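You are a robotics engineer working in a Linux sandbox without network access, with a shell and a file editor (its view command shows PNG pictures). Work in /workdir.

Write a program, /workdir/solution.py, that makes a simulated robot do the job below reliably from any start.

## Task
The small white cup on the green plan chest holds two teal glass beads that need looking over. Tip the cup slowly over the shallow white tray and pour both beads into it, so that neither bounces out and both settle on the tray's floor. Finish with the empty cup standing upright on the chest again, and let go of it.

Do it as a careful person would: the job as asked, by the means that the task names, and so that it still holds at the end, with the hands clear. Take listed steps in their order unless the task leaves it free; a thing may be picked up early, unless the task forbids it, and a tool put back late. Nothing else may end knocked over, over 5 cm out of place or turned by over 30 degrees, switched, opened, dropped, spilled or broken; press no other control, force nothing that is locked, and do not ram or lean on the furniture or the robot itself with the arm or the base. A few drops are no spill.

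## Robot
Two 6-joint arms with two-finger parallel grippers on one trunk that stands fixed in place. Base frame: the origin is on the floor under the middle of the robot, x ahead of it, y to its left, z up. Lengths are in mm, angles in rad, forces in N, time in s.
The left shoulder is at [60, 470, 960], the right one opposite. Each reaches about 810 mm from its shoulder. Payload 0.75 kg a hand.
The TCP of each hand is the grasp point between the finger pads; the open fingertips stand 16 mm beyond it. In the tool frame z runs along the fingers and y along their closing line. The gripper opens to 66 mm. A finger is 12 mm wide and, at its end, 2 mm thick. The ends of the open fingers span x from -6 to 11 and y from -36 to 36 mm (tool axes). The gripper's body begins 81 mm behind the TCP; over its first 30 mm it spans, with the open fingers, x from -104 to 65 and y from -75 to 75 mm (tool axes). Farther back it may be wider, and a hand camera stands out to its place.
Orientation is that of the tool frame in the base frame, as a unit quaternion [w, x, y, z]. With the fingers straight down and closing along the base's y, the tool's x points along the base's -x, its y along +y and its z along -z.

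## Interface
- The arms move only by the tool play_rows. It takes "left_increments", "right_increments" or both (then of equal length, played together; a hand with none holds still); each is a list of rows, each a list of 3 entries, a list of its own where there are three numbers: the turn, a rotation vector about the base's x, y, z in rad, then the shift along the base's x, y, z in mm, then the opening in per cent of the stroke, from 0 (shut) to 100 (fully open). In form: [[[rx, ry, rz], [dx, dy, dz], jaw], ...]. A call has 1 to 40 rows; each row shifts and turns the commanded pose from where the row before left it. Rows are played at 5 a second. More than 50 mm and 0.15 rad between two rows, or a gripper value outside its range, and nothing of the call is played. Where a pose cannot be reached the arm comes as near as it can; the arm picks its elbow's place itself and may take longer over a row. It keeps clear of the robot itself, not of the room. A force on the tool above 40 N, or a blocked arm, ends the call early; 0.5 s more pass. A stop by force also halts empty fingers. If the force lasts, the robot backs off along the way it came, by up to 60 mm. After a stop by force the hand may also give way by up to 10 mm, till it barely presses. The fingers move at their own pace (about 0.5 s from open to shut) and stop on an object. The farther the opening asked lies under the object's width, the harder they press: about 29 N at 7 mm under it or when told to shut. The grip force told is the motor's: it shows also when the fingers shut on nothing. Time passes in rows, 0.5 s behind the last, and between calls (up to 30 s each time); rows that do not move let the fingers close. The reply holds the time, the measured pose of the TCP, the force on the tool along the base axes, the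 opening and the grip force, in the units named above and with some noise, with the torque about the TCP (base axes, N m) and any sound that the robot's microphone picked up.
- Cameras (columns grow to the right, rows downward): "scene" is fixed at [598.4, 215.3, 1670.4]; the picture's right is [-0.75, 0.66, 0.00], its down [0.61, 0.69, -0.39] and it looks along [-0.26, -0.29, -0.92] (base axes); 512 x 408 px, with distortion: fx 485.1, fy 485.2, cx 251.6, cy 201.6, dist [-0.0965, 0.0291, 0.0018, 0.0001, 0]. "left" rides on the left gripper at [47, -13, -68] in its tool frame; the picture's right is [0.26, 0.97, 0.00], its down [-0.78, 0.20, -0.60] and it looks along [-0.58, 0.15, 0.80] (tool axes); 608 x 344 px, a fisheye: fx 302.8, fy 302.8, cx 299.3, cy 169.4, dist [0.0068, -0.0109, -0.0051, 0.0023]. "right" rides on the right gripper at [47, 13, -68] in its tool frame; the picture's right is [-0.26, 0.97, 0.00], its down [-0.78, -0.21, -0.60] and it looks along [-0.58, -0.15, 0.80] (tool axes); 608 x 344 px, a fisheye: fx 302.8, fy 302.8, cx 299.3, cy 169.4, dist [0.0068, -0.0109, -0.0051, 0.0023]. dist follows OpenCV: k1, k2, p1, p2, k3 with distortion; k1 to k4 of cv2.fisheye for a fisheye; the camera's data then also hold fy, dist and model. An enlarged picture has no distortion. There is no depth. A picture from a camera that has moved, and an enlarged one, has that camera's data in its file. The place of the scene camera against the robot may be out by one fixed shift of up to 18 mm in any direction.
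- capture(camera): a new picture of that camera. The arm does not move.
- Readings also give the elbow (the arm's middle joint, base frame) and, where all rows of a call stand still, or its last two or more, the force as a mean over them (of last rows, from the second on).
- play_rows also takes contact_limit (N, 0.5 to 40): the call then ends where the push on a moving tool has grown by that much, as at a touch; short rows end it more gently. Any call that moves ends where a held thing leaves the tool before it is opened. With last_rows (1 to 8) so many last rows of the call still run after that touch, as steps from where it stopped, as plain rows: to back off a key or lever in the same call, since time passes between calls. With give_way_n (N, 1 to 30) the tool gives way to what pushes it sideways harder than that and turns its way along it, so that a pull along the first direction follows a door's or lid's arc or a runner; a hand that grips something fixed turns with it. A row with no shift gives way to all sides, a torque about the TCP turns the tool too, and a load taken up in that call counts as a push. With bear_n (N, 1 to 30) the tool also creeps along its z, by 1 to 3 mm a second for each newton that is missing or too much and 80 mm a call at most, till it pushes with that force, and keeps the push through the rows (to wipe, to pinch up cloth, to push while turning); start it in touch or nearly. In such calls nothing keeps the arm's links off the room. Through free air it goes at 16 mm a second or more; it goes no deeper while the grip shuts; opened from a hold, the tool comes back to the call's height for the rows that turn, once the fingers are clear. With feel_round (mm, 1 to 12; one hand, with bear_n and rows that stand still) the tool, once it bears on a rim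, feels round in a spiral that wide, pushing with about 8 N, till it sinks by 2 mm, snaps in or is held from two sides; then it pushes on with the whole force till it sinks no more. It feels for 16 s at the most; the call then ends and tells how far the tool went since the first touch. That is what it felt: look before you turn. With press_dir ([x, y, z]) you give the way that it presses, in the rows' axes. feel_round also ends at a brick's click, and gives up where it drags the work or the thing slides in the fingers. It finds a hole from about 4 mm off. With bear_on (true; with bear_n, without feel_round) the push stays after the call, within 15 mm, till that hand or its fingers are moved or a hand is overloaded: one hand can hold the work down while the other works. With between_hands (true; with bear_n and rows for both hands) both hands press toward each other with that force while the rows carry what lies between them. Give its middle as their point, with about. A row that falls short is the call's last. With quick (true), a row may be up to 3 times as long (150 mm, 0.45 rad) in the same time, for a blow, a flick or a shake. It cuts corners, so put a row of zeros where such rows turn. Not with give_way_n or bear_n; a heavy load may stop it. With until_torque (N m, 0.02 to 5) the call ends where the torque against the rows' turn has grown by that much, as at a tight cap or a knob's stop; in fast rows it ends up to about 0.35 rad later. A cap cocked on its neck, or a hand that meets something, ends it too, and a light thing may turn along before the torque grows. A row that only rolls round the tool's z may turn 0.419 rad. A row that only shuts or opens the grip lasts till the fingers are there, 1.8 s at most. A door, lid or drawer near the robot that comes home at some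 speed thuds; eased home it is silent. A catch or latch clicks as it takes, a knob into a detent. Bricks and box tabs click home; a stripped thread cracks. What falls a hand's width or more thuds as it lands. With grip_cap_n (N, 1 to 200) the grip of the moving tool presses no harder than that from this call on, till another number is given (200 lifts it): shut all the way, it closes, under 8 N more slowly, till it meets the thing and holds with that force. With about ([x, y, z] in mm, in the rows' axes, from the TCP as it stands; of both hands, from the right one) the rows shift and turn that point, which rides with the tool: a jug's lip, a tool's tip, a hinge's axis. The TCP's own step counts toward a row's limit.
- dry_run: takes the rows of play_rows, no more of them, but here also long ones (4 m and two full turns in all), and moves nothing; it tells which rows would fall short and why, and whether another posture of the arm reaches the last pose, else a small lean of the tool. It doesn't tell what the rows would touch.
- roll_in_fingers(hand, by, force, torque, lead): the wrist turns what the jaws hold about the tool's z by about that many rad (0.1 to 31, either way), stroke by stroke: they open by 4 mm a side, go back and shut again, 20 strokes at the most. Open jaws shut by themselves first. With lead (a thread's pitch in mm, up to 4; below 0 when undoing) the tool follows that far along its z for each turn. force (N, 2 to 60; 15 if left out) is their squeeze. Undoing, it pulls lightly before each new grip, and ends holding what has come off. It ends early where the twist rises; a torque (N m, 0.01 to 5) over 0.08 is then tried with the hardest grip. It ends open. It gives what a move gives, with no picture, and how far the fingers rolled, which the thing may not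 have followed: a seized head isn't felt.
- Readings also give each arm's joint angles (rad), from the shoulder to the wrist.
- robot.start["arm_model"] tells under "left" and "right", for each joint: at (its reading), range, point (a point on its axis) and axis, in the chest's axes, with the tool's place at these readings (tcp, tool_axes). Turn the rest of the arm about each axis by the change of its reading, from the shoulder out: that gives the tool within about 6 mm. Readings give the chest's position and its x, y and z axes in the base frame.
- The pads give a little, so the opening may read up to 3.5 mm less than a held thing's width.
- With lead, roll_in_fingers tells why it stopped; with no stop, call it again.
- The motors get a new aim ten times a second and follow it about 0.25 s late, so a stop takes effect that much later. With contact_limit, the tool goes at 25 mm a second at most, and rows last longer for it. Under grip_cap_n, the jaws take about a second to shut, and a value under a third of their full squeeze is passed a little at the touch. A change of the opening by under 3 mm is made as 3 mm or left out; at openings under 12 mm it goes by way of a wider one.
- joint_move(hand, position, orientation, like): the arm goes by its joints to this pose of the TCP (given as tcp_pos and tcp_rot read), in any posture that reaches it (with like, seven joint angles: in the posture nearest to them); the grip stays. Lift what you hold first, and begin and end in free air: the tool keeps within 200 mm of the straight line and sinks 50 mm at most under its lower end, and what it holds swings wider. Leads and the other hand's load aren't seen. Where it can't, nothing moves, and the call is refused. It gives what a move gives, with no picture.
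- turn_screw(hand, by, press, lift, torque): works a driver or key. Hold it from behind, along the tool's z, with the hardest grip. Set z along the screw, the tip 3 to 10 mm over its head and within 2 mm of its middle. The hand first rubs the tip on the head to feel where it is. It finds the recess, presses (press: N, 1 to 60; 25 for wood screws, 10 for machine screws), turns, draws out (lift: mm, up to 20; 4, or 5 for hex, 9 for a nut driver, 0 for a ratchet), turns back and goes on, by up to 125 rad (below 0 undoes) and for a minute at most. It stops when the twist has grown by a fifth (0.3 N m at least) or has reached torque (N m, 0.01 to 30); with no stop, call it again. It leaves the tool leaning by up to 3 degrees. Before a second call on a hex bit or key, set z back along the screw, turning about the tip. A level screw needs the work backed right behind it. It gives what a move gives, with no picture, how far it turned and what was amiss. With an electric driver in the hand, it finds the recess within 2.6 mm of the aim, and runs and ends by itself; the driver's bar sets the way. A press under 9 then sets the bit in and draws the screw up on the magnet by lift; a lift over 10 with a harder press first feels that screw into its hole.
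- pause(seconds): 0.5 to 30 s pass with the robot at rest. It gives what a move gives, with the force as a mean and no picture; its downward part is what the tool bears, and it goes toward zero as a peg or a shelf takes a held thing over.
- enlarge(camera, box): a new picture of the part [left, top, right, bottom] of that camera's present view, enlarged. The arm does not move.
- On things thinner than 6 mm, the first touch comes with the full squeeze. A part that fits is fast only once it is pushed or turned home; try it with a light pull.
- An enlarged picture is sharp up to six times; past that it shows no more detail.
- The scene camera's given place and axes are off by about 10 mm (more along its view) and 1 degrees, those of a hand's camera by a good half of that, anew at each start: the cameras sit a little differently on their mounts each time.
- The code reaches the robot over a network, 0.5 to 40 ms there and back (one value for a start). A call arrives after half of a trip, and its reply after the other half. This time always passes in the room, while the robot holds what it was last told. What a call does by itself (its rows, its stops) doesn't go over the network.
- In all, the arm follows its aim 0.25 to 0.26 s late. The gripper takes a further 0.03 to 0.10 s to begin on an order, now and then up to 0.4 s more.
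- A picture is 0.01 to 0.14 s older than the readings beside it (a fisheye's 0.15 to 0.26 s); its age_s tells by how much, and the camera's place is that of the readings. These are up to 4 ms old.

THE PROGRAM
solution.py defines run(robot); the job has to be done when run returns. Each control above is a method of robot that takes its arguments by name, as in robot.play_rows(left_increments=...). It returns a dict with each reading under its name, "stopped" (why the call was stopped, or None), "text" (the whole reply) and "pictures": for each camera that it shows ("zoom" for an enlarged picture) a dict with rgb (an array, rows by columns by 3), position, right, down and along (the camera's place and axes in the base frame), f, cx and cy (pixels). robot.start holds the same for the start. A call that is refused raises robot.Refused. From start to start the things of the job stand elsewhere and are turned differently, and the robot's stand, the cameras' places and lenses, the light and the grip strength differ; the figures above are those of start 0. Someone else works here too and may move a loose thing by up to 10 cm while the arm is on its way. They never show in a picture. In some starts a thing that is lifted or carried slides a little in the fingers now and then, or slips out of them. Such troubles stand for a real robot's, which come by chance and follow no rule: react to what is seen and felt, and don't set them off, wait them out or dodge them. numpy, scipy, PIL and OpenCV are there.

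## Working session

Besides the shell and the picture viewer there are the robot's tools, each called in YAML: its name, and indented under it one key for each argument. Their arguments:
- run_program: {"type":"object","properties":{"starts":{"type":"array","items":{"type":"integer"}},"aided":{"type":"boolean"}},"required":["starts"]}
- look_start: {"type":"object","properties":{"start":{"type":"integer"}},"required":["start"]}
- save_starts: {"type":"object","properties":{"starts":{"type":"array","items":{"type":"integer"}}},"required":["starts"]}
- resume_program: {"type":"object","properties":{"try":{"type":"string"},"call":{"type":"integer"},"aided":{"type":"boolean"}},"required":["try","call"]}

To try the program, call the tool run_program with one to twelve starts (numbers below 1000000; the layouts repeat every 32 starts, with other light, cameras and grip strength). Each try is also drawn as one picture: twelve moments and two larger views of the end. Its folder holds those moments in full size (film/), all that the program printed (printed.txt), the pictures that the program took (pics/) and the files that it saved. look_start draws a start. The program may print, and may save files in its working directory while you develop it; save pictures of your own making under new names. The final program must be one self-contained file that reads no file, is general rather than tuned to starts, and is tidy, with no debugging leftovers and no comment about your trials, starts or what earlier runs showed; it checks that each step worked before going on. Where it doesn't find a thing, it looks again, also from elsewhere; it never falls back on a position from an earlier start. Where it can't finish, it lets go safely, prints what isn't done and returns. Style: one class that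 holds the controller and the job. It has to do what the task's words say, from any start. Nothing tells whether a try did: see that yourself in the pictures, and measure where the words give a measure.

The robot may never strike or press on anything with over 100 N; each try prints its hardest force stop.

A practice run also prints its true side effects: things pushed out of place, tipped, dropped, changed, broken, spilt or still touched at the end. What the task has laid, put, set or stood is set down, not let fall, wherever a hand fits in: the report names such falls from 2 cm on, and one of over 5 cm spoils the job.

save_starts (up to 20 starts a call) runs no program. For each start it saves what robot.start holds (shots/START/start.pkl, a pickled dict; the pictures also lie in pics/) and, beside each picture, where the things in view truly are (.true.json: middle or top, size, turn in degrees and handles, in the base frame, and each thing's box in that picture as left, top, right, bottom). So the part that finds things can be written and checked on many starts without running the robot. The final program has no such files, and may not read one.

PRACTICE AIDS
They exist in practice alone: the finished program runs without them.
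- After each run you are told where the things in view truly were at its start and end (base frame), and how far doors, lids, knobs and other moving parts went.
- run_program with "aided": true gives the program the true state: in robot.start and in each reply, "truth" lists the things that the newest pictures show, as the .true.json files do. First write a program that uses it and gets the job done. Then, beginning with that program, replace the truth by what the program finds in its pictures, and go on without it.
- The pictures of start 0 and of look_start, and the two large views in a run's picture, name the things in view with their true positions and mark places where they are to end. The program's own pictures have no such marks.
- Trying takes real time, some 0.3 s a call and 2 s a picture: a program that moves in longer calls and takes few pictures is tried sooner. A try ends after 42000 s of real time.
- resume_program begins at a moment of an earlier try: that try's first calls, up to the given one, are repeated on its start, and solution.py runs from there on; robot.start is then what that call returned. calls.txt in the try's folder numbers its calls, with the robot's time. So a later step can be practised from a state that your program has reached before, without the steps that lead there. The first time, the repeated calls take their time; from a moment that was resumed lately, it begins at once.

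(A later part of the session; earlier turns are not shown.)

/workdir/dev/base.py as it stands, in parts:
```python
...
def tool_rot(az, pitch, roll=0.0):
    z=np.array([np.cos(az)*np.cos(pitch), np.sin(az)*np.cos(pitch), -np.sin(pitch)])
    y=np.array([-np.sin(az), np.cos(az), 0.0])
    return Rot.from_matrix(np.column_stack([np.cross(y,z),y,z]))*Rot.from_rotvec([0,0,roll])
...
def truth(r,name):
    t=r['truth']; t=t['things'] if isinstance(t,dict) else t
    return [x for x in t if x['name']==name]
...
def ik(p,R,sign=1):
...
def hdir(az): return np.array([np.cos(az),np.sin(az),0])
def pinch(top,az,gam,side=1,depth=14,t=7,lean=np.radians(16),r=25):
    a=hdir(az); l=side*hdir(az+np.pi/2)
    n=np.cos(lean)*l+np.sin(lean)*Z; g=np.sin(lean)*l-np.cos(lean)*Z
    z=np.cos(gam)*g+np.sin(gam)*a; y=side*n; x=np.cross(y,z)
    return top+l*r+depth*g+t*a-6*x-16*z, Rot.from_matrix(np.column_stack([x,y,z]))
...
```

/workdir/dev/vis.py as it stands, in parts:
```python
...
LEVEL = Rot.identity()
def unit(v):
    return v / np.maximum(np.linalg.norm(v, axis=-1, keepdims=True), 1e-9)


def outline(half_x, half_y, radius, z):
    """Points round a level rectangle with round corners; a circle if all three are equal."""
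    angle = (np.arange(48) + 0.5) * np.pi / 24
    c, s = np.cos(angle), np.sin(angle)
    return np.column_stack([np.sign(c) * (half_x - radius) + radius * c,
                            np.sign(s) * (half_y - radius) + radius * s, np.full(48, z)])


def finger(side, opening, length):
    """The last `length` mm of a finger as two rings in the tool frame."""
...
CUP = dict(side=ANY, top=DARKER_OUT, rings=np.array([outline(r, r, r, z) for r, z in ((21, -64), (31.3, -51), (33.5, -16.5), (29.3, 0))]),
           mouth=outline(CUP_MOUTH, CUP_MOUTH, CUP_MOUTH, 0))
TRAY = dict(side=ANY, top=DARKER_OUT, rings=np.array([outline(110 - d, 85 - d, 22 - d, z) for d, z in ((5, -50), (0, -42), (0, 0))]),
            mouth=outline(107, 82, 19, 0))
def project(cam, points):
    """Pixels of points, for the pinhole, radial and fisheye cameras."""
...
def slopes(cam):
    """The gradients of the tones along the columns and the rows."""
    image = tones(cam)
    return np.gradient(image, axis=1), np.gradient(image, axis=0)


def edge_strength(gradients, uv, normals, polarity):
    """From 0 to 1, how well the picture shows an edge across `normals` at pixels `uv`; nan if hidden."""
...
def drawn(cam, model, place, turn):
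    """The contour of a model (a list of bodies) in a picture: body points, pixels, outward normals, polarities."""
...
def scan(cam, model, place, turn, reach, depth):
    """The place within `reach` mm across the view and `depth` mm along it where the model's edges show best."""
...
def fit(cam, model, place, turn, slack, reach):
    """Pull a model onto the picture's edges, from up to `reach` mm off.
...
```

View /workdir/dev/m.png

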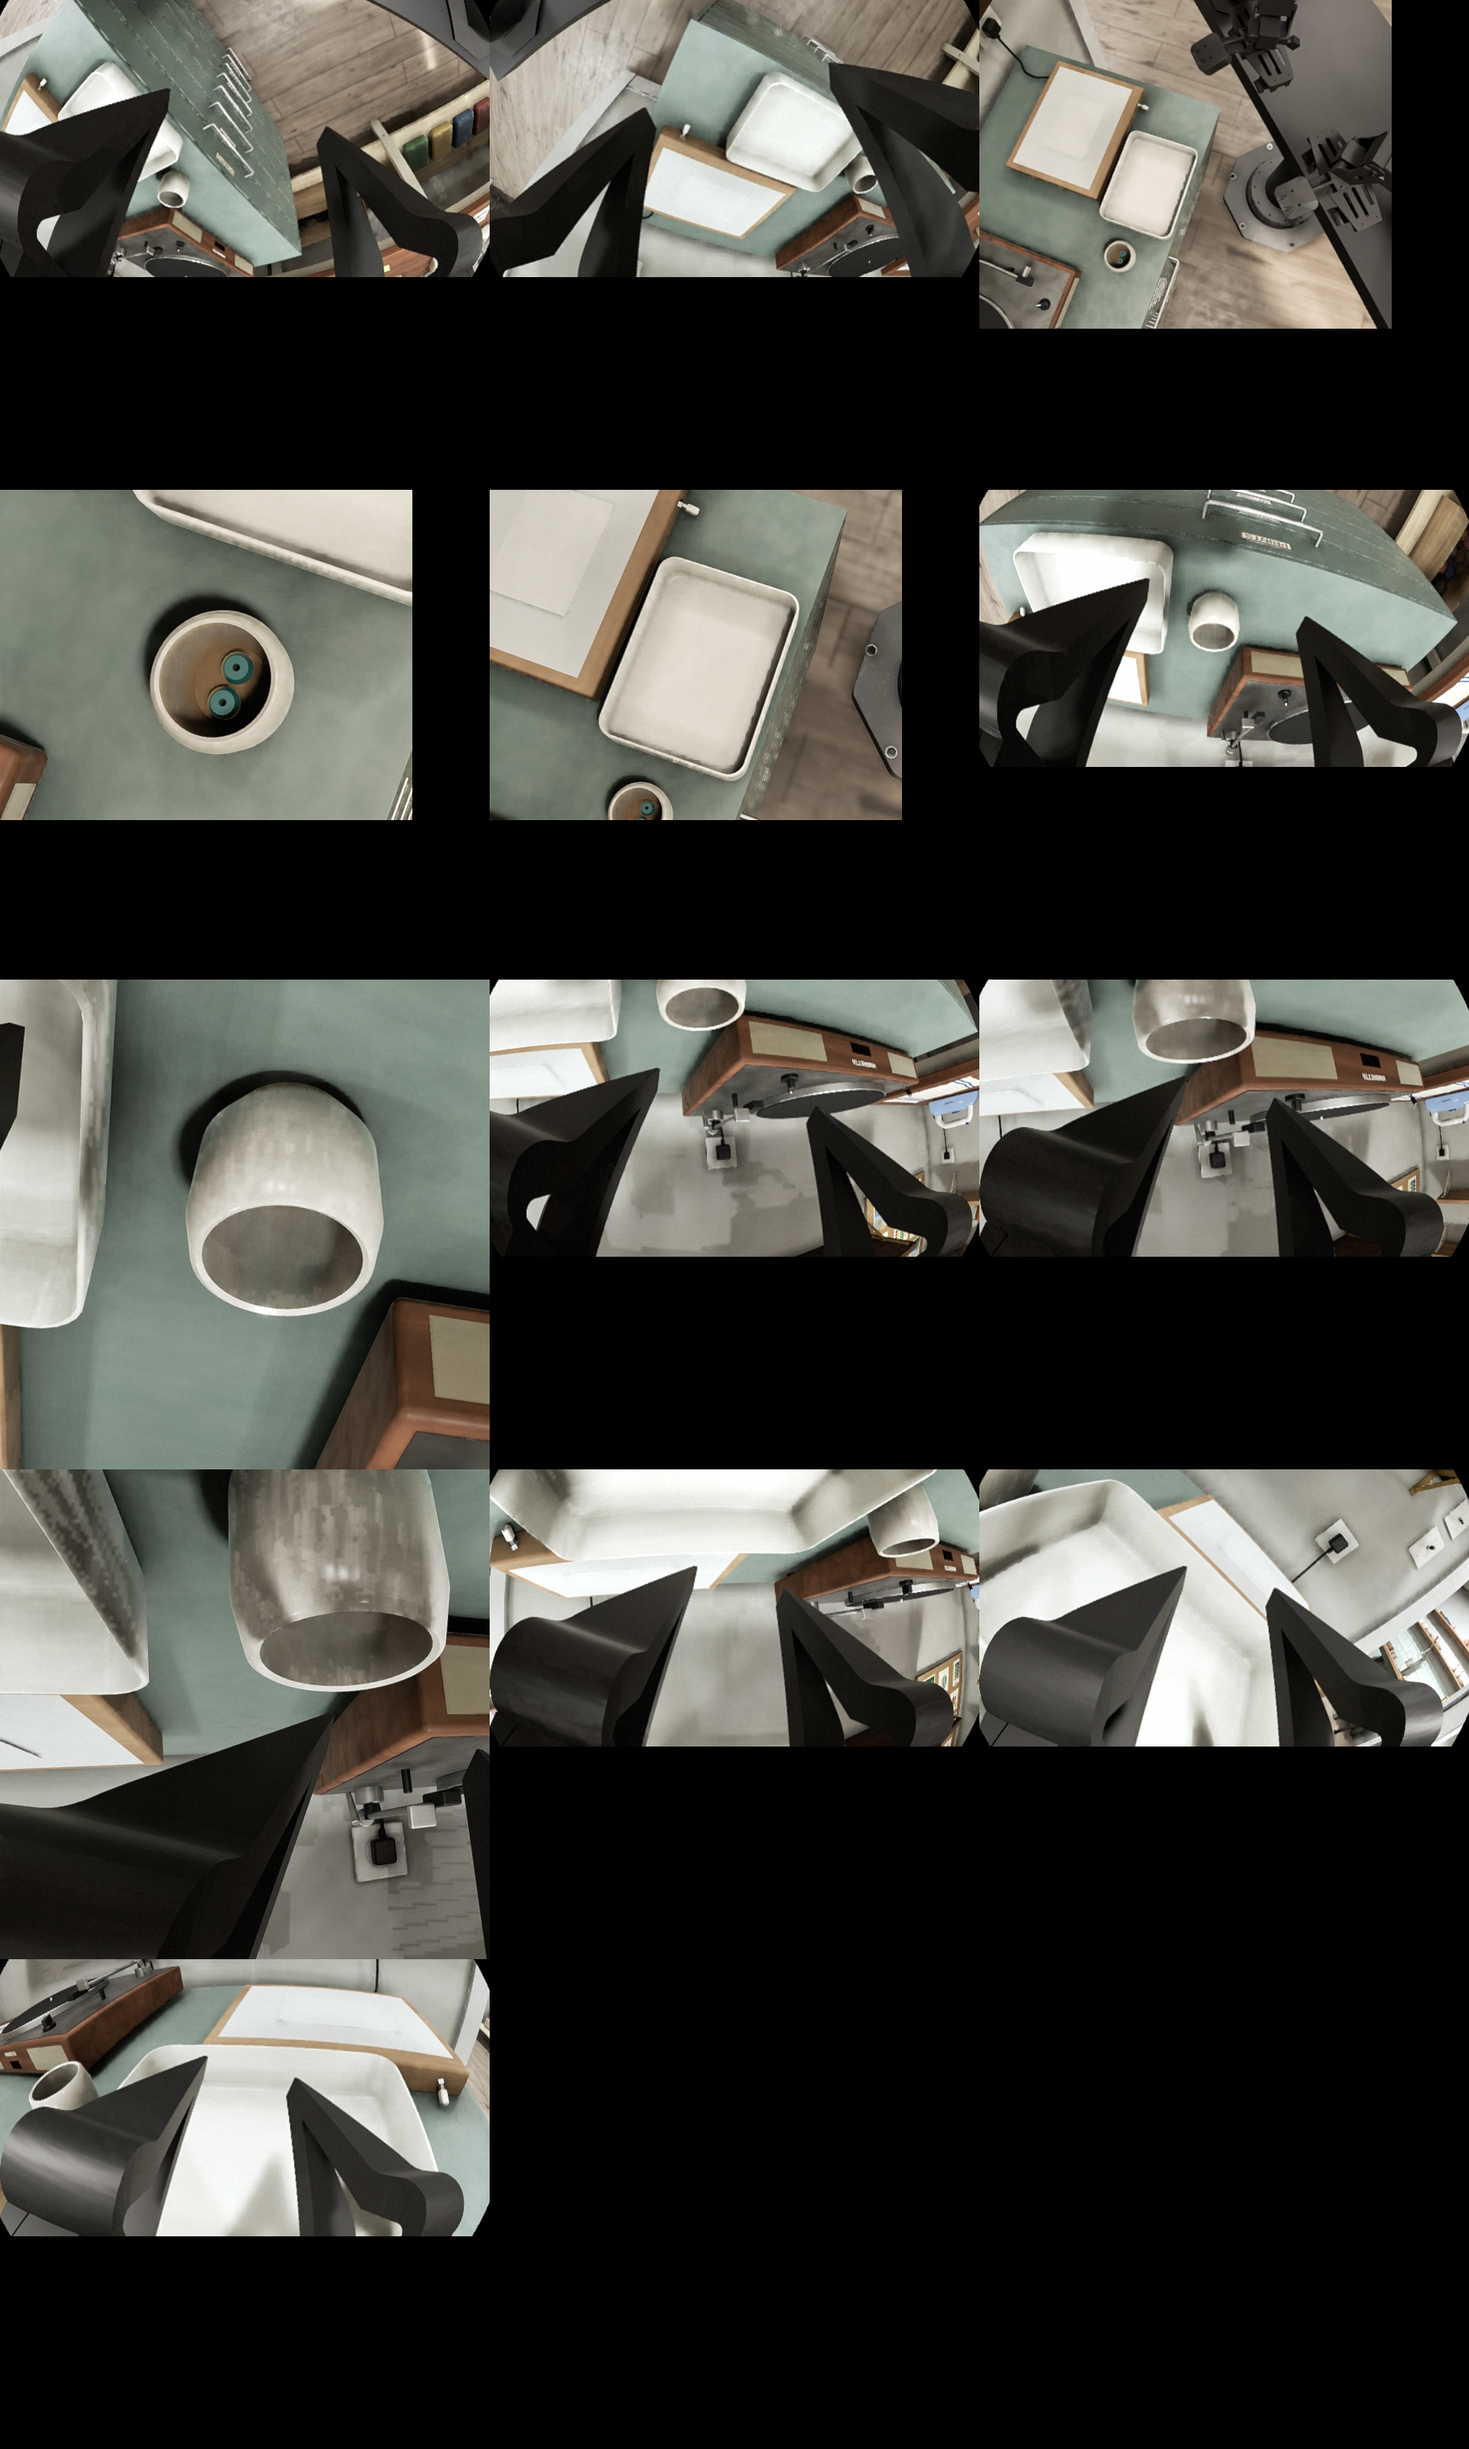

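```bash
cd /workdir; cat > dev/cupt.py <<'E'
import sys,glob,time; sys.path.insert(0,'dev')
import vis; from vis import *
from base import pickle,qrot,truth
np.set_printoptions(precision=2,suppress=True,linewidth=160)
def load(s):
    L=pickle.load(open(f'runs/010_start{s}/log.pkl','rb')); D={}; pose=None
    for t,r in L:
        if t=='pose': pose=r
        elif t=='start': D['start']=r; D['cup']=np.array(truth(r,'glazed cup')[0]['centre'])+[0,0,32]; tr=truth(r,'developing tray')[0]; D['tray']=np.array(tr['centre'])+[0,0,25]; D['yaw']=np.radians(tr['yaw'])
        elif t!='lag': D[t]=dict(list(r['pictures'].values())[0],pose=pose)
    return D
def draw(c,model,p,R,size=300,pad=15):
    uv=drawn(c,model,p,R)[1]; H,W=c['rgb'].shape[:2]; w=uv[(uv[:,0]>0)&(uv[:,0]<W)&(uv[:,1]>0)&(uv[:,1]<H)]
    if not len(w): w=np.array([[0,0],[W,H]])
    m=(w.max(0)+w.min(0))/2; h=(w.max(0)-w.min(0)).max()/2*1.15+3; z=size/2/h
    M=np.array([[z,0,size/2-z*m[0]],[0,z,size/2-z*m[1]]]); im=cv2.warpAffine(c['rgb'],M,(size,size),flags=cv2.INTER_CUBIC)
    for u in uv[::1]: 
        q=M@np.r_[u,1]
        if abs(q).max()<5000: cv2.circle(im,(int(round(q[0])),int(round(q[1]))),1,(255,0,0),-1)
    return im
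def sheet(rows,f='dev/m.png'): cv2.imwrite(f,np.vstack([np.hstack(r) for r in rows])[...,::-1])
if __name__=='__main__':
  rows=[]
  for s in (32,33,36,43,46,63):
    D=load(s); row=[]
    for t in('scup','svcup','B','Bz'):
        c=D[t]; t0=time.time()
        p=scan(c,[CUP],D['cup'],LEVEL,45,20)
        p,R,q,v=fit(c,[CUP],p,LEVEL,[30,30,30,.08,.08,0],4)
        print(s,t,p-D['cup'],np.degrees(R.as_rotvec()),round(q,2),round(v,2),round(time.time()-t0,2))
        row.append(draw(c,[CUP],p,R,260))
    c=D['stray']; R=Rot.from_rotvec([0,0,D['yaw']]); p=scan(c,[TRAY],D['tray'],R,45,30); p,R2,q,v=fit(c,[TRAY],p,R,[30,30,30,.02,.02,.1],6)
    print(s,'tray',p-D['tray'],np.degrees((R2*R.inv()).as_rotvec()),round(q,2),round(v,2)); row.append(draw(c,[TRAY],p,R2,260))
    rows.append(row)
  sheet(rows)
E
python dev/cupt.py
```

```text
32 scup [-1.3  13.12 -3.32] [ 0.59 -0.09 -0.  ] 0.99 1.0 0.69
32 svcup [ 0.87 13.15 -3.65] [0.75 2.73 0.01] 0.68 1.0 0.62
32 B [16.3   9.75 -8.41] [-0.12  0.88 -0.  ] 0.69 0.71 0.66
32 Bz [16.23  9.93 -8.31] [-0.15  0.99 -0.  ] 0.61 0.8 0.7
32 tray [  1.61  11.53 -13.73] [0.99 0.16 0.46] 0.89 1.0
33 scup [ 3.8  -3.93 24.98] [-0.29 -0.39  0.  ] 0.98 1.0 0.73
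33 svcup [-2.67  7.02 17.39] [ 0.87 -4.49 -0.01] 0.75 1.0 0.8
33 B [-10.46 -40.18   9.45] [-1.03  0.45  0.01] 0.44 0.82 0.66
33 Bz [-21.42  -2.35   2.72] [-0.25 -2.74 -0.04] 0.55 0.77 0.72
33 tray [ 3.6  -2.47 15.04] [ 0.1  -0.23 -0.73] 0.86 1.0
36 scup [-13.76  26.05   2.06] [-0.87  0.6  -0.  ] 0.8 1.0 0.81
36 svcup [ -9.25 -12.12   1.8 ] [-0.57 -0.87  0.  ] 0.73 1.0 0.62
36 B [ 4.78  0.04 -8.3 ] [ 2.8  -1.91  0.01] 0.52 0.77 0.67
36 Bz [ 2.72  0.79 -5.83] [ 3.01 -0.17 -0.02] 0.58 0.85 0.7
36 tray [-14.57  24.23  -4.26] [ 0.68  0.63 -0.33] 0.97 1.0
43 scup [-5.44 -6.93 14.68] [-0.95  0.79 -0.  ] 0.82 1.0 0.81
43 svcup [ 2.93 11.92 12.17] [ 1.24 -2.34  0.01] 0.66 1.0 0.66
43 B [-5.15 -6.58 -1.63] [-0.02 -1.38 -0.  ] 0.45 0.78 0.64
43 Bz [-7.43 -5.73  1.99] [-0.65 -2.66  0.  ] 0.52 0.86 0.7
43 tray [-9.71 -3.88 11.01] [-0.79  0.15 -1.21] 0.91 1.0
46 scup [-25.    -2.98  -2.84] [-0.    0.58  0.  ] 0.96 1.0 0.71
46 svcup [-1.23 18.01  5.75] [ 1.63 -0.55 -0.  ] 0.66 1.0 0.62
46 B [-7.74 -2.14 -1.09] [-0.86 -1.07 -0.01] 0.49 0.76 0.61
46 Bz [-7.4  -2.36 -1.44] [-1.12 -1.27 -0.  ] 0.5 0.83 0.69
46 tray [-24.63  -1.66  -8.89] [ 0.17  0.06 -0.34] 0.91 1.0
63 scup [ 8.66 -5.1   6.82] [-1.51 -0.35  0.  ] 0.86 1.0 0.78
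63 svcup [-3.03 -0.94  3.21] [-0.88  0.11 -0.  ] 0.74 1.0 0.61
63 B [ 4.82 -0.41 -9.82] [-0.71 -0.62 -0.  ] 0.56 0.76 0.64
63 Bz [ 1.71 -0.11 -5.11] [-0.33  0.94  0.01] 0.57 0.84 0.66
63 tray [ 7.55 -9.98 -6.21] [-0.36 -0.65 -0.08] 0.97 1.0
```

View /workdir/dev/m.png

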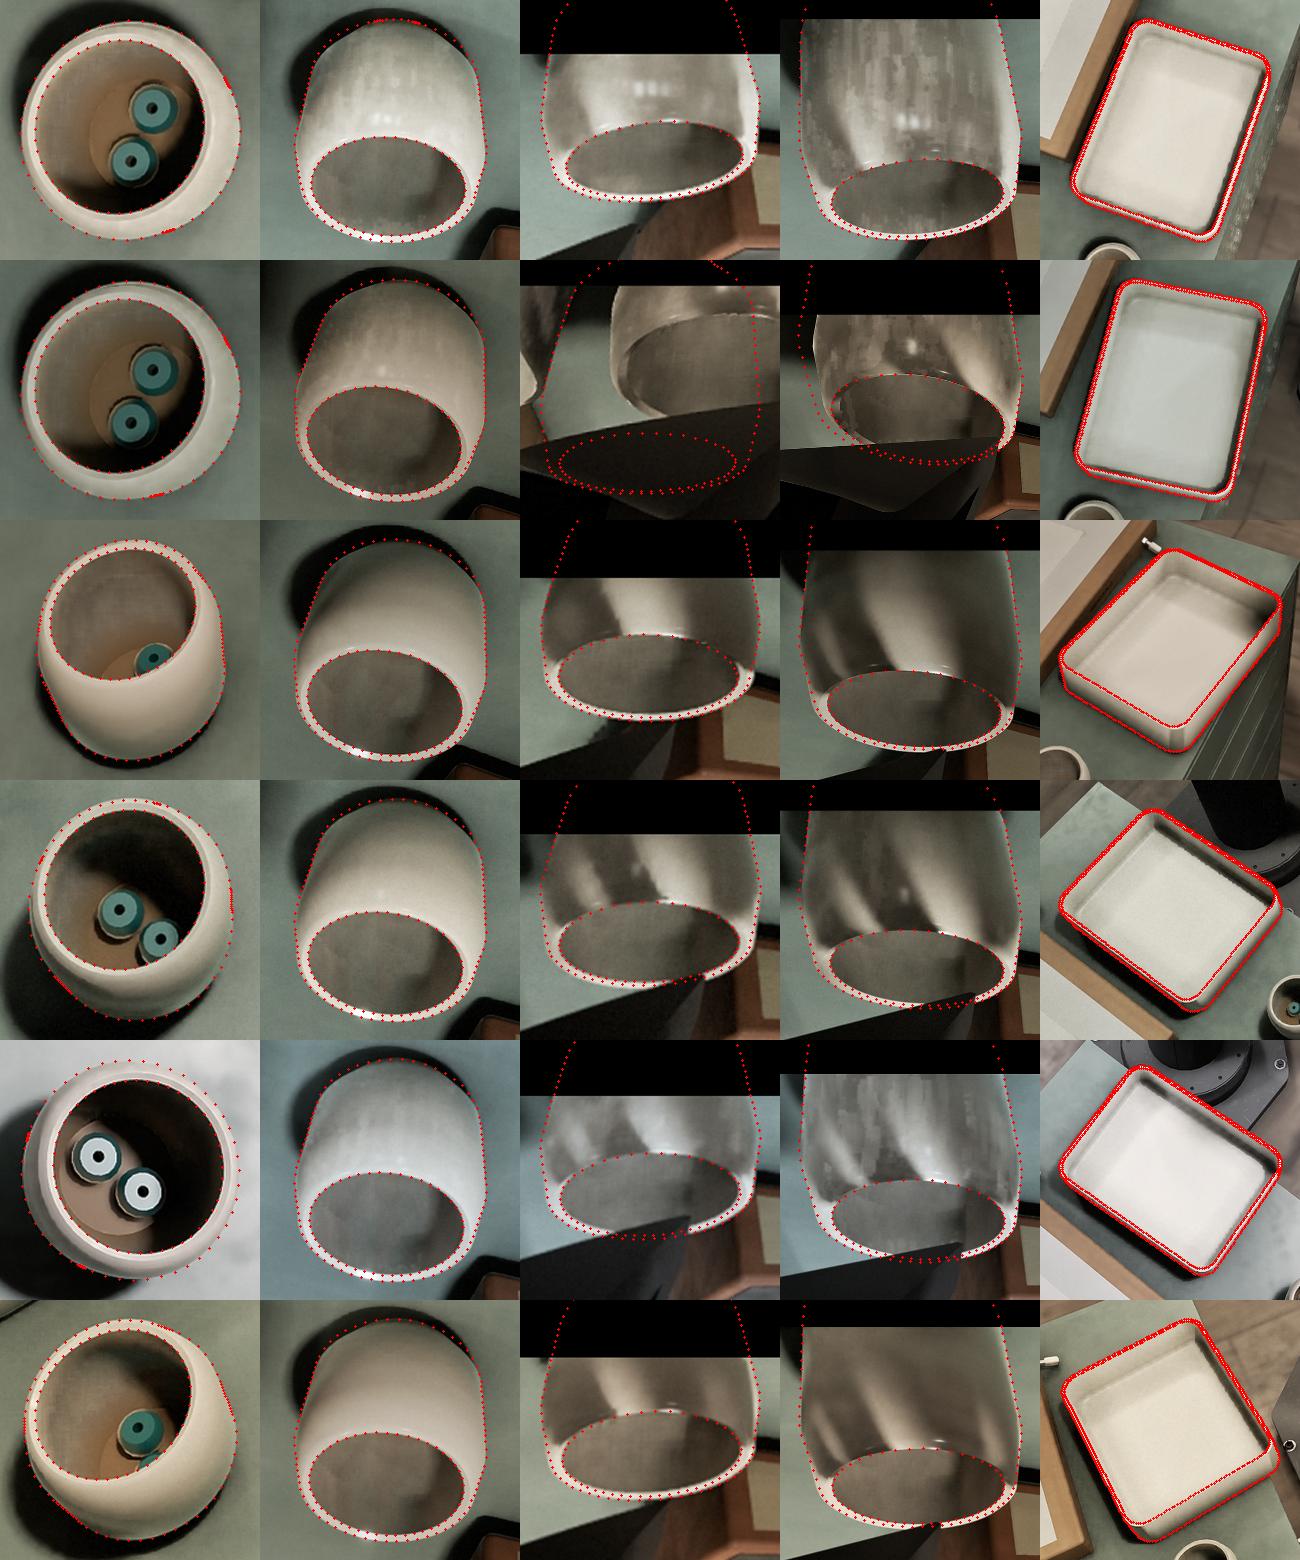

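```bash
cd /workdir; cat > dev/cupb.py <<'E'
import sys; sys.path.insert(0,'dev')
from cupt import *
from scipy.optimize import least_squares
def mk(x):
    return dict(side=ANY,top=DARKER_OUT,rings=np.array([outline(r,r,r,z) for r,z in((x[0],-64),(x[1],x[2]),(33.5,x[3]),(x[4],0))]),mouth=outline(x[5],x[5],x[5],x[6]))
x=np.array([21,31.3,-51,-16.5,29.3,25.9,0])
V=[]
for s in (32,33,36,43,46,63):
    D=load(s)
    for t in('scup','svcup','Bz'):
        if (s,t)==(33,'Bz'): continue
        c=D[t]; p=scan(c,[CUP],D['cup'],LEVEL,45,20); V.append([c,p,LEVEL,s,t,D['cup']])
for it in range(3):
    obs=[]
    for v in V:
        c=v[0]; m=[mk(x)]; p,R,q,_=fit(c,m,v[1],v[2],[30,30,30,.08,.08,0],3 if it==0 else 1.5); v[1],v[2]=p,R
        pts,uv,n,pol=drawn(c,m,p,R); off=np.linspace(-4,4,33)
        st=np.nan_to_num(edge_strength(slopes(c),uv+off[:,None,None]*n,n,pol)); k=st.argmax(0); ok=(st.max(0)>.35)&(k>0)&(k<32)
        zs=np.array([-64,x[2],x[3],0]); u=np.interp(pts[:,2],zs,np.arange(4)); mouth=pol==BRIGHTER_OUT
        obs.append((u[ok],mouth[ok],unit(pts[ok,:2]),(uv+off[k][:,None]*n)[ok],n[ok]))
        if it==2: print(v[3],v[4],p-v[5],np.degrees(R.as_rotvec()),round(q,2))
    def res(y):
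        x=y[:7]; o=[]
        for v,d,(u,mo,e,uv,n) in zip(V,y[7:].reshape(-1,5),obs):
            r=np.where(mo,x[5],np.interp(u,range(4),[x[0],x[1],33.5,x[4]])); z=np.where(mo,x[6],np.interp(u,range(4),[-64,x[2],x[3],0]))
            P=v[1]+d[:3]+(Rot.from_rotvec([d[3],d[4],0])*v[2]).apply(np.c_[e*r[:,None]*.999,z])
            o.append(((project(v[0],P)-uv)*n).sum(1))
            if v[4]=='scup': o.append(((Rot.from_rotvec([d[3],d[4],0])*v[2]).as_rotvec()[:2])/.01)
        return np.r_[np.concatenate(o),(x[0]-21)*.5,x[6]*20]
    r=least_squares(res,np.r_[x,np.zeros(5*len(V))],loss='soft_l1',f_scale=.5,max_nfev=12,x_scale='jac'); x=r.x[:7]; print(x,np.median(abs(r.fun)))
ims=[draw(v[0],[mk(x)],v[1],v[2],420) for v in V]
sheet([[ims[i] for i in(0,1,2)],[ims[i] for i in(5,6,7)],[ims[i] for i in(14,15,16)]])
E
python dev/cupb.py; python - <<'E'
import pickle,numpy as np
np.set_printoptions(precision=0,suppress=True,linewidth=160)
for s in (32,36):
    L=pickle.load(open(f'/workdir/runs/010_start{s}/log.pkl','rb')); prev=None
    for t,r in L:
        if t=='lag':
            tag,qc,q=r; i=[0,1,3,4,5,6]
            print(s,tag.ljust(8),'q',np.degrees(q[i]),'d',None if prev is None else (q-prev)[i]*1e3,'lag',(qc-q)[i]*1e3); prev=q
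E
```

```text
[ 21.97  31.76 -49.76 -16.11  30.21  26.06  -0.19] 0.30150259647887295
[ 22.21  31.88 -48.47 -16.15  30.22  26.13  -0.32] 0.27557515377229136
32 scup [-0.56 12.43 -9.1 ] [ 0.56 -0.18  0.  ] 0.99
32 svcup [ 3.01 11.66 -5.77] [0.7  2.73 0.01] 1.0
32 Bz [17.68  9.32 -9.27] [0.23 2.   0.  ] 0.86
33 scup [ 4.44 -4.71 19.94] [-0.26 -0.42  0.  ] 0.98
33 svcup [-0.94  5.93 15.75] [ 1.22 -3.96 -0.02] 1.0
36 scup [-13.83  22.86  -3.35] [0.63 0.67 0.01] 1.0
36 svcup [ -7.54 -13.21   0.13] [-0.18 -0.39  0.  ] 0.97
36 Bz [ 3.39  0.37 -5.9 ] [ 3.09 -0.25 -0.01] 0.77
43 scup [-7.36 -7.49  8.34] [-0.81  0.38 -0.  ] 0.99
43 svcup [ 4.91 10.77 10.28] [ 1.67 -1.77 -0.  ] 0.98
43 Bz [-6.27 -6.5   1.23] [-0.15 -1.83 -0.01] 0.77
46 scup [-25.33  -2.15  -8.73] [0.09 0.58 0.  ] 1.0
46 svcup [ 0.63 16.99  3.91] [ 2.05  0.02 -0.01] 1.0
46 Bz [-6.3  -3.03 -2.25] [-0.73 -0.2   0.  ] 0.72
63 scup [ 6.66 -8.55 -1.75] [-0.58 -0.94 -0.01] 1.0
63 svcup [-1.09 -2.22  1.31] [-0.55  0.5   0.  ] 0.97
63 Bz [ 2.48 -0.42 -5.17] [-0.38  0.96  0.  ] 0.79
[ 22.18  31.94 -48.08 -16.06  30.22  26.14  -0.33] 0.24965047845366456
32 survey   q [ 36.  33.  57.   2.  82. -10.] d None lag [ -2.  -8. -11.   3. -10.  -4.]
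32 A        q [ 42.  41.  65. -33.  35.  24.] d [ 105.  141.  151. -597. -818.  587.] lag [  4.  -4.  -7. -16. -12.  13.]
32 B        q [ 41.  51.  56. -32.  34.  22.] d [ -19.  176. -171.   12.  -13.  -26.] lag [ -2.  -3. -24.   3.  -3.  -7.]
32 up       q [ 41.  51.  51. -27.  40.  16.] d [   0.    2.  -85.   84.  105. -107.] lag [ -2. -57. -15.   2.   5.  -4.]
32 j        q [ 42.  52.  48. -25.  43.  18.] d [ 19.   2. -42.  37.  40.  30.] lag [  4.  -9. -13.   5.   5.   6.]
32 j        q [ 42.  52.  48. -25.  42.  17.] d [ -3.   0.   3.  -2. -10.  -4.] lag [ -1. -24.  -4.  -5.   3.  -2.]
32 j        q [ 41.  52.  49. -26.  42.  17.] d [ -6.   0.  11. -12.  -9.  -8.] lag [ -2. -39.  -3.  -5.  -0.  -6.]
32 j        q [ 41.  51.  50. -27.  41.  16.] d [ -8.  -2.  12. -23.  -9. -13.] lag [ -4. -57.   1.   2.  -7.  -9.]
32 j        q [ 40.  50.  51. -28.  40.  15.] d [-16. -28.  21.  -7. -21. -29.] lag [ -1. -54.  -0. -11.  -6.  -0.]
32 j        q [ 39.  48.  52. -29.  38.  14.] d [-11. -24.  23. -28. -28. -18.] lag [ -2. -55.  -3.  -3.   2.  -2.]
32 j        q [ 40.  48.  52. -29.  39.  14.] d [ 2. -2.  2.  4.  6. 11.] lag [  3. -38. -17.   5.   8.  -1.]
32 j        q [ 40.  48.  52. -28.  39.  15.] d [ 9.  0. -7.  8. 12. 17.] lag [  2. -23. -22.   9.   8.  -6.]
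32 j        q [ 41.  49.  51. -27.  40.  16.] d [  7.   5. -21.  21.  17.  11.] lag [  5.  -8. -17.   4.   7.  -1.]
32 j        q [ 41.  50.  50. -26.  42.  17.] d [ 14.  26. -23.  19.  23.  19.] lag [  3.  -9. -14.   5.   4.  -0.]
32 j        q [ 42.  51.  49. -25.  43.  18.] d [ 12.  23. -16.  20.  16.  16.] lag [  4.  -7. -18.   5.   8.   4.]
32 pour20   q [ 59.  50.  56. -41.  40.  37.] d [ 293.  -24.  126. -271.  -37.  328.] lag [  2. -40. -21.  -8.   5.   2.]
32 pour40   q [ 62.  50.  64. -76.  38.  54.] d [  51.   -6.  136. -628.  -40.  310.] lag [  4. -19.   2. -17.   4.  10.]
32 pour70   q [  62.   50.   73. -115.   40.   59.] d [   2.    9.  164. -674.   40.   88.] lag [ -4.  -7.   2. -12.   6.   8.]
32 pour100  q [  60.   54.   76. -137.   48.   49.] d [ -27.   58.   58. -384.  126. -185.] lag [-2. -4. -1. -9. 11. -2.]
32 pour150  q [  60.   55.   76. -138.   49.   -1.] d [  -1.   28.    0.  -10.   17. -862.] lag [-1. -8. -9. -8.  5.  1.]
32 pour200  q [  60.   55.   76. -138.   49.  -50.] d [   0.    0.   -2.    0.    2. -866.] lag [-1. -8. -7. -8.  3. -6.]
36 survey   q [ 27.  27.  68.   2.  78. -10.] d None lag [ -1. -10.  -8.  -1. -15.  -5.]
36 A        q [ 34.  36.  76. -38.  31.  30.] d [ 114.  158.  136. -694. -817.  696.] lag [ 2. -6. -3. -3. -3.  2.]
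36 B        q [ 32.  45.  68. -37.  30.  29.] d [ -21.  166. -138.    7.  -16.  -17.] lag [ -4.  -8. -17.   1. -12.  -5.]
36 up       q [ 32.  44.  64. -31.  35.  21.] d [  -2.  -23.  -58.  108.   86. -127.] lag [ -2. -49. -21.   6.   6. -11.]
36 j        q [ 33.  44.  62. -29.  37.  23.] d [ 19.   6. -38.  40.  38.  27.] lag [  4.  -5. -23.   6.   8.   2.]
36 j        q [ 33.  44.  62. -30.  37.  23.] d [ 0.  1. -2. -9. -5. -1.] lag [ -3. -21.  -9.   3.   1.  -9.]
36 j        q [ 33.  44.  62. -30.  37.  22.] d [ -9.   0.   2.  -3.  -2. -20.] lag [ -2. -36.   1.  -6.  -9.  -1.]
36 j        q [ 32.  44.  63. -31.  36.  21.] d [-10.  -3.  16. -18. -19. -17.] lag [ -2. -53.   1.  -4.  -6.   0.]
36 j        q [ 32.  43.  64. -32.  34.  20.] d [-12. -26.  21. -19. -21. -19.] lag [ -2. -52.   0.  -5.  -5.  -1.]
36 j        q [ 31.  41.  66. -33.  33.  19.] d [-12. -26.  24. -24. -24. -12.] lag [ -3. -51.  -4.  -1.  -1.  -9.]
36 j        q [ 31.  41.  66. -33.  33.  20.] d [ 5.  0.  0.  1.  3. 15.] lag [ -0. -36. -16.  10.   8. -12.]
36 j        q [ 32.  41.  65. -32.  34.  20.] d [  7.   0. -12.  16.  21.   2.] lag [  0. -21. -16.   6.  -1.  -2.]
36 j        q [ 32.  41.  64. -31.  35.  21.] d [  9.   7. -12.  17.  12.  14.] lag [  1.  -8. -20.   5.   3.   0.]
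36 j        q [ 33.  43.  63. -30.  37.  22.] d [ 13.  27. -30.  20.  27.  17.] lag [  1. -10. -10.   5.  -4.   3.]
36 j        q [ 34.  44.  61. -29.  38.  23.] d [ 13.  25. -19.  19.  20.  23.] lag [  0. -10. -11.   6.  -4.   0.]
36 pour20   q [ 54.  35.  84. -52.  28.  48.] d [ 350. -171.  392. -400. -169.  437.] lag [  5. -50.   3.  -3.  -5.  -0.]
36 pour40   q [ 57.  35.  91. -97.  33.  77.] d [  60.    3.  121. -783.   87.  497.] lag [  3.  -6.   4. -18.   7.   9.]
36 pour70   q [  57.   38.   97. -132.   44.   78.] d [  -4.   61.  115. -611.  191.   33.] lag [ -4.  -5.   7. -20.  11.   5.]
36 pour100  q [  55.   43.   99. -149.   56.   62.] d [ -31.   89.   35. -306.  211. -284.] lag [ -4.  -7.   5. -10.   7.   1.]
36 pour150  q [  55.   45.  100. -150.   57.   14.] d [  -2.   23.    2.  -14.   17. -849.] lag [ -2.  -4.  -4.  -2.   6. -11.]
36 pour200  q [  55.   45.  100. -150.   57.  -37.] d [  -2.    4.    0.   -3.    0. -876.] lag [-0. -8. -4.  1.  6. -8.]
```

View /workdir/dev/m.png

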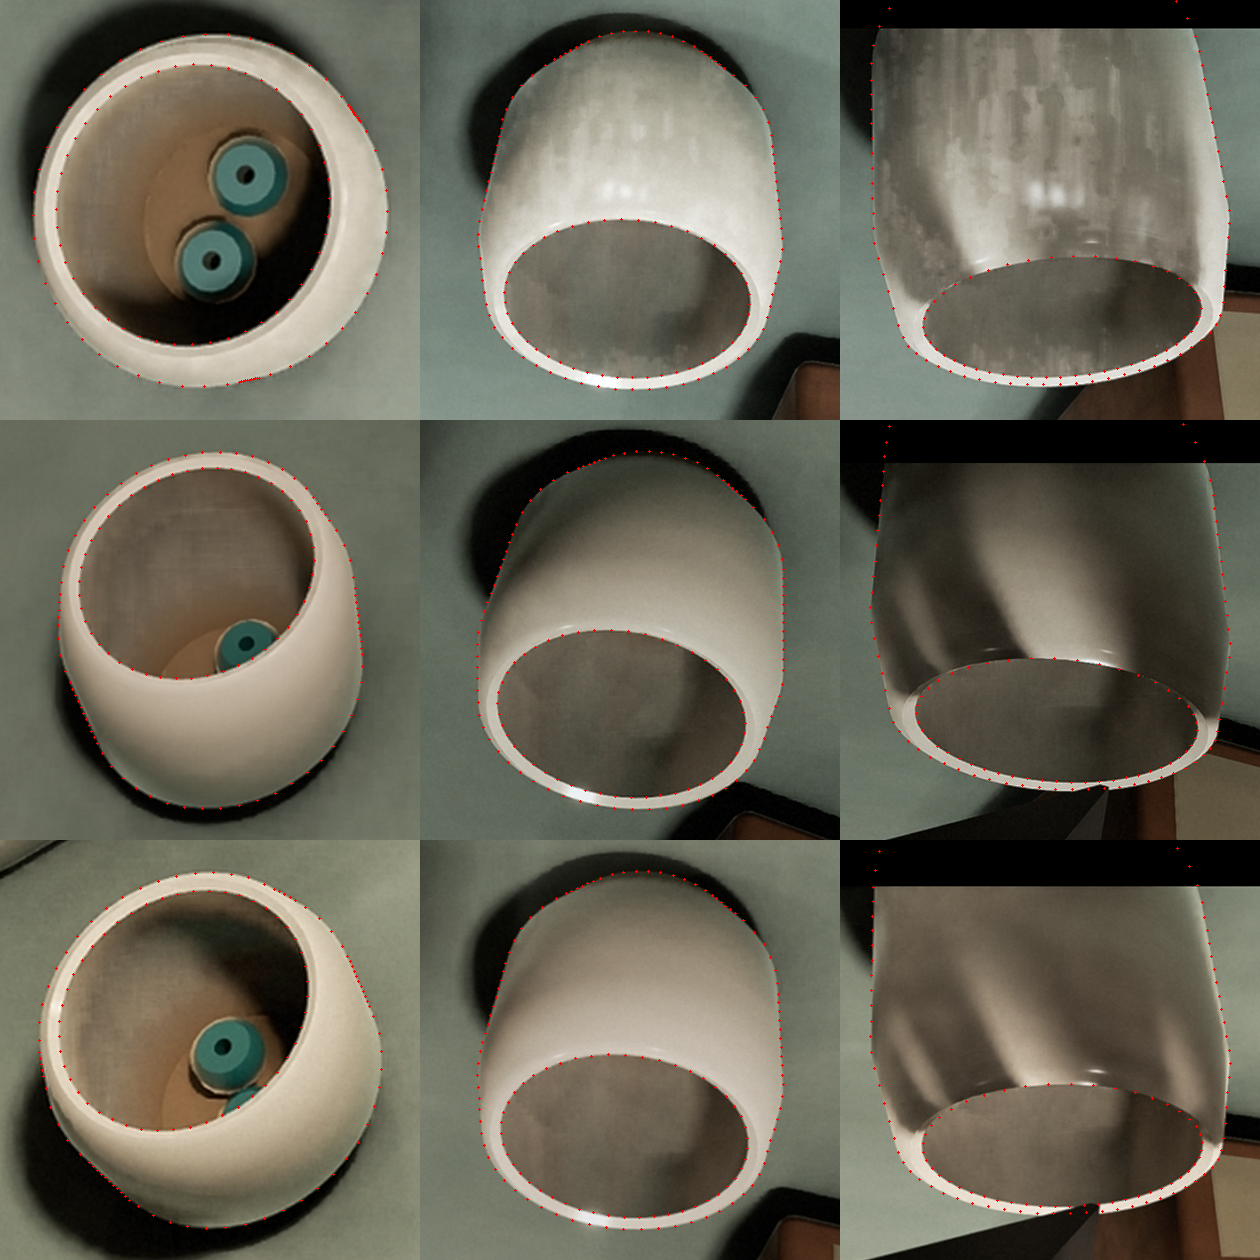

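```bash
cd /workdir; python -c "import scipy,cv2,numpy;print(scipy.__version__,cv2.__version__,numpy.__version__)"; cat > dev/plan.py <<'E'
import sys; sys.path.insert(0,'dev')
from base import *; from vis import outline,finger,unit
import json
def box(x,y,z): return np.stack(np.meshgrid(*[np.linspace(a,b,int(abs(b-a)/9)+2) for a,b in(x,y,z)]),-1).reshape(-1,3)
PARTS=dict(fing=np.vstack([finger(s,8,l).reshape(-1,3) for s in(-1,1) for l in range(5,70,8)]),carr=box((-30,30),(-38,38),(-76,-50)),rail=box((-20,20),(-77,77),(-100,-76)),cube=box((30,66),(-36,4),(-100,-60)),mount=box((-104,-20),(-24,24),(-111,-85)),top=box((-110,-20),(-24,24),(-140,-100)),wrist=box((-35,35),(-35,35),(-230,-100)))
CUPP=np.vstack([outline(r,r,r,z) for r,z in((22.2,-64),(31.9,-48),(32.7,-32),(33.5,-16),(30.2,0))]); MOUTH=outline(26,26,26,0)
def held(gam=45,depth=17,t=8,lean=11):
    p,R=pinch(np.zeros(3),0,np.radians(gam),1,depth,t,np.radians(lean),26); p=p-R.apply([2.6,0,0]); return R.inv().apply(-p),R.inv()
def wall(P,c,yaw):
    u=np.abs(Rot.from_rotvec([0,0,-yaw]).apply(P-c)[:,:2])-[110-22,85-22]
    return np.linalg.norm(np.maximum(u,0),axis=1)+np.minimum(u.max(1),0)-20.5
def plan(R,xy,c,yaw,H,m=12,chest=True):
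    parts=dict(PARTS,cup=H[0]+H[1].apply(CUPP)); need={}
    for k,P in parts.items():
        P=R.apply(P); d=wall(P+np.r_[xy,0],c,yaw)
        low=np.where(d<0,779,776 if chest else 776-2*np.maximum(d-35,0))
        need[k]=(np.maximum(826-3*np.maximum(abs(d)-m,0),low)+m-P[:,2]).max()
    k=max(need,key=need.get); return need[k],k
if __name__=='__main__':
  c=np.array([503,-88,826.]); yaw=np.radians(45); n=hdir(yaw+np.pi/2); s=hdir(yaw)
  for gam in (45,52):
   H=held(gam)
   for inset,chest in((40,True),(40,False),(55,True),(85,True)):
    print('gam',gam,'inset',inset,chest)
    for a,pi,ro in((-25,42,15),(-20,25,40),(-25,10,70),(-30,0,100),(-30,0,125),(-30,0,150),(-30,0,175),(-30,0,200),(-35,-10,200)):
        R=tool_rot(*np.radians([a,pi,ro])); xy=(c+n*(85-inset)+s*20)[:2]; z,k=plan(R,xy,c,yaw,H,chest=chest); p=np.r_[xy,z]
        ax=(R*H[1]).apply(Z); M=p+R.apply(H[0]+H[1].apply(MOUTH)); lip=M[M[:,2].argmin()]; q=ik(p,R)
        print(f'  {a,pi,ro} tilt {np.degrees(np.arccos(ax[2])):.0f} z {z:.0f} {k} lip h {lip[2]-779:.0f} in {85-(lip-c)@n:.0f} s {(lip-c)@s:.0f} dir n{ax@n:.2f} s{ax@s:.2f}',np.degrees(q[[1,3,4,5,6]]).round() if inset==55 else '') if ro>=100 or inset==55 else 0
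E
python dev/plan.py
```

```text
1.16.1 4.12.0 2.3.5
gam 45 inset 40 True
  (-30, 0, 100) tilt 86 z 882 cup lip h 52 in 32 s 21 dir n0.48 s-0.87 
  (-30, 0, 125) tilt 104 z 886 carr lip h 60 in 35 s 37 dir n0.49 s-0.83 
  (-30, 0, 150) tilt 120 z 895 top lip h 80 in 39 s 49 dir n0.54 s-0.67 
  (-30, 0, 175) tilt 132 z 900 top lip h 98 in 42 s 54 dir n0.61 s-0.42 
  (-30, 0, 200) tilt 136 z 900 top lip h 110 in 47 s 45 dir n0.69 s-0.12 
  (-35, -10, 200) tilt 146 z 922 top lip h 135 in 51 s 45 dir n0.56 s-0.04 
gam 45 inset 40 False
  (-30, 0, 100) tilt 86 z 882 cup lip h 52 in 32 s 21 dir n0.48 s-0.87 
  (-30, 0, 125) tilt 104 z 886 carr lip h 60 in 35 s 37 dir n0.49 s-0.83 
  (-30, 0, 150) tilt 120 z 889 mount lip h 74 in 39 s 49 dir n0.54 s-0.67 
  (-30, 0, 175) tilt 132 z 889 mount lip h 88 in 42 s 54 dir n0.61 s-0.42 
  (-30, 0, 200) tilt 136 z 879 carr lip h 90 in 47 s 45 dir n0.69 s-0.12 
  (-35, -10, 200) tilt 146 z 909 mount lip h 122 in 51 s 45 dir n0.56 s-0.04 
gam 45 inset 55 True
  (-25, 42, 15) tilt 2 z 856 cup lip h 76 in 31 s -12 dir n0.03 s-0.01 [ 51.  61. -45.  33.  48.]
  (-20, 25, 40) tilt 28 z 870 cup lip h 67 in 43 s -24 dir n0.19 s-0.42 [ 51.  69. -87.  36.  66.]
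  (-25, 10, 70) tilt 58 z 889 rail lip h 66 in 42 s -4 dir n0.37 s-0.76 [  51.   76. -122.   41.   66.]
  (-30, 0, 100) tilt 86 z 898 rail lip h 68 in 47 s 21 dir n0.48 s-0.87 [  52.   80. -141.   49.   52.]
  (-30, 0, 125) tilt 104 z 917 mount lip h 91 in 50 s 37 dir n0.49 s-0.83 [  50.   80. -140.   47.   25.]
  (-30, 0, 150) tilt 120 z 920 mount lip h 105 in 54 s 49 dir n0.54 s-0.67 [  49.   80. -140.   47.    0.]
  (-30, 0, 175) tilt 132 z 915 mount lip h 114 in 57 s 54 dir n0.61 s-0.42 [  50.   80. -140.   47.  -24.]
  (-30, 0, 200) tilt 136 z 900 top lip h 110 in 62 s 45 dir n0.69 s-0.12 [  52.   80. -141.   49.  -48.]
  (-35, -10, 200) tilt 146 z 954 mount lip h 167 in 66 s 45 dir n0.56 s-0.04 [  49.   82. -154.   54.  -40.]
gam 45 inset 85 True
  (-30, 0, 100) tilt 86 z 917 rail lip h 87 in 77 s 21 dir n0.48 s-0.87 
  (-30, 0, 125) tilt 104 z 921 top lip h 95 in 80 s 37 dir n0.49 s-0.83 
  (-30, 0, 150) tilt 120 z 945 top lip h 130 in 84 s 49 dir n0.54 s-0.67 
  (-30, 0, 175) tilt 132 z 948 top lip h 146 in 87 s 54 dir n0.61 s-0.42 
  (-30, 0, 200) tilt 136 z 944 mount lip h 154 in 92 s 45 dir n0.69 s-0.12 
  (-35, -10, 200) tilt 146 z 967 top lip h 180 in 96 s 45 dir n0.56 s-0.04 
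gam 52 inset 40 True
  (-30, 0, 100) tilt 87 z 881 cup lip h 50 in 35 s 19 dir n0.38 s-0.92 
  (-30, 0, 125) tilt 107 z 886 carr lip h 59 in 35 s 38 dir n0.39 s-0.87 
  (-30, 0, 150) tilt 125 z 895 top lip h 79 in 39 s 51 dir n0.44 s-0.69 
  (-30, 0, 175) tilt 139 z 900 top lip h 98 in 46 s 55 dir n0.52 s-0.41 
  (-30, 0, 200) tilt 142 z 900 top lip h 110 in 50 s 46 dir n0.61 s-0.07 
  (-35, -10, 200) tilt 152 z 922 top lip h 136 in 54 s 45 dir n0.47 s0.00 
gam 52 inset 40 False
  (-30, 0, 100) tilt 87 z 881 cup lip h 50 in 35 s 19 dir n0.38 s-0.92 
  (-30, 0, 125) tilt 107 z 886 carr lip h 59 in 35 s 38 dir n0.39 s-0.87 
  (-30, 0, 150) tilt 125 z 889 mount lip h 73 in 39 s 51 dir n0.44 s-0.69 
  (-30, 0, 175) tilt 139 z 889 mount lip h 87 in 46 s 55 dir n0.52 s-0.41 
  (-30, 0, 200) tilt 142 z 879 carr lip h 89 in 50 s 46 dir n0.61 s-0.07 
  (-35, -10, 200) tilt 152 z 909 mount lip h 122 in 54 s 45 dir n0.47 s0.00 
gam 52 inset 55 True
  (-25, 42, 15) tilt 5 z 856 cup lip h 75 in 85 s -3 dir n-0.08 s0.01 [ 51.  61. -45.  33.  48.]
  (-20, 25, 40) tilt 25 z 869 cup lip h 68 in 53 s -27 dir n0.07 s-0.42 [ 51.  69. -88.  36.  67.]
  (-25, 10, 70) tilt 57 z 889 rail lip h 67 in 48 s -8 dir n0.26 s-0.80 [  51.   76. -122.   41.   66.]
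  (-30, 0, 100) tilt 87 z 898 rail lip h 68 in 50 s 19 dir n0.38 s-0.92 [  52.   80. -141.   49.   52.]
  (-30, 0, 125) tilt 107 z 917 mount lip h 90 in 50 s 38 dir n0.39 s-0.87 [  50.   80. -140.   47.   25.]
  (-30, 0, 150) tilt 125 z 920 mount lip h 104 in 54 s 51 dir n0.44 s-0.69 [  49.   80. -140.   47.    0.]
  (-30, 0, 175) tilt 139 z 915 mount lip h 113 in 61 s 55 dir n0.52 s-0.41 [  50.   80. -140.   47.  -24.]
  (-30, 0, 200) tilt 142 z 900 top lip h 110 in 65 s 46 dir n0.61 s-0.07 [  52.   80. -141.   49.  -48.]
  (-35, -10, 200) tilt 152 z 954 mount lip h 167 in 69 s 45 dir n0.47 s0.00 [  49.   82. -154.   54.  -40.]
gam 52 inset 85 True
  (-30, 0, 100) tilt 87 z 917 rail lip h 87 in 80 s 19 dir n0.38 s-0.92 
  (-30, 0, 125) tilt 107 z 921 top lip h 94 in 80 s 38 dir n0.39 s-0.87 
  (-30, 0, 150) tilt 125 z 945 top lip h 129 in 84 s 51 dir n0.44 s-0.69 
  (-30, 0, 175) tilt 139 z 948 top lip h 146 in 91 s 55 dir n0.52 s-0.41 
  (-30, 0, 200) tilt 142 z 944 mount lip h 154 in 95 s 46 dir n0.61 s-0.07 
  (-35, -10, 200) tilt 152 z 967 top lip h 180 in 99 s 45 dir n0.47 s0.00 
```

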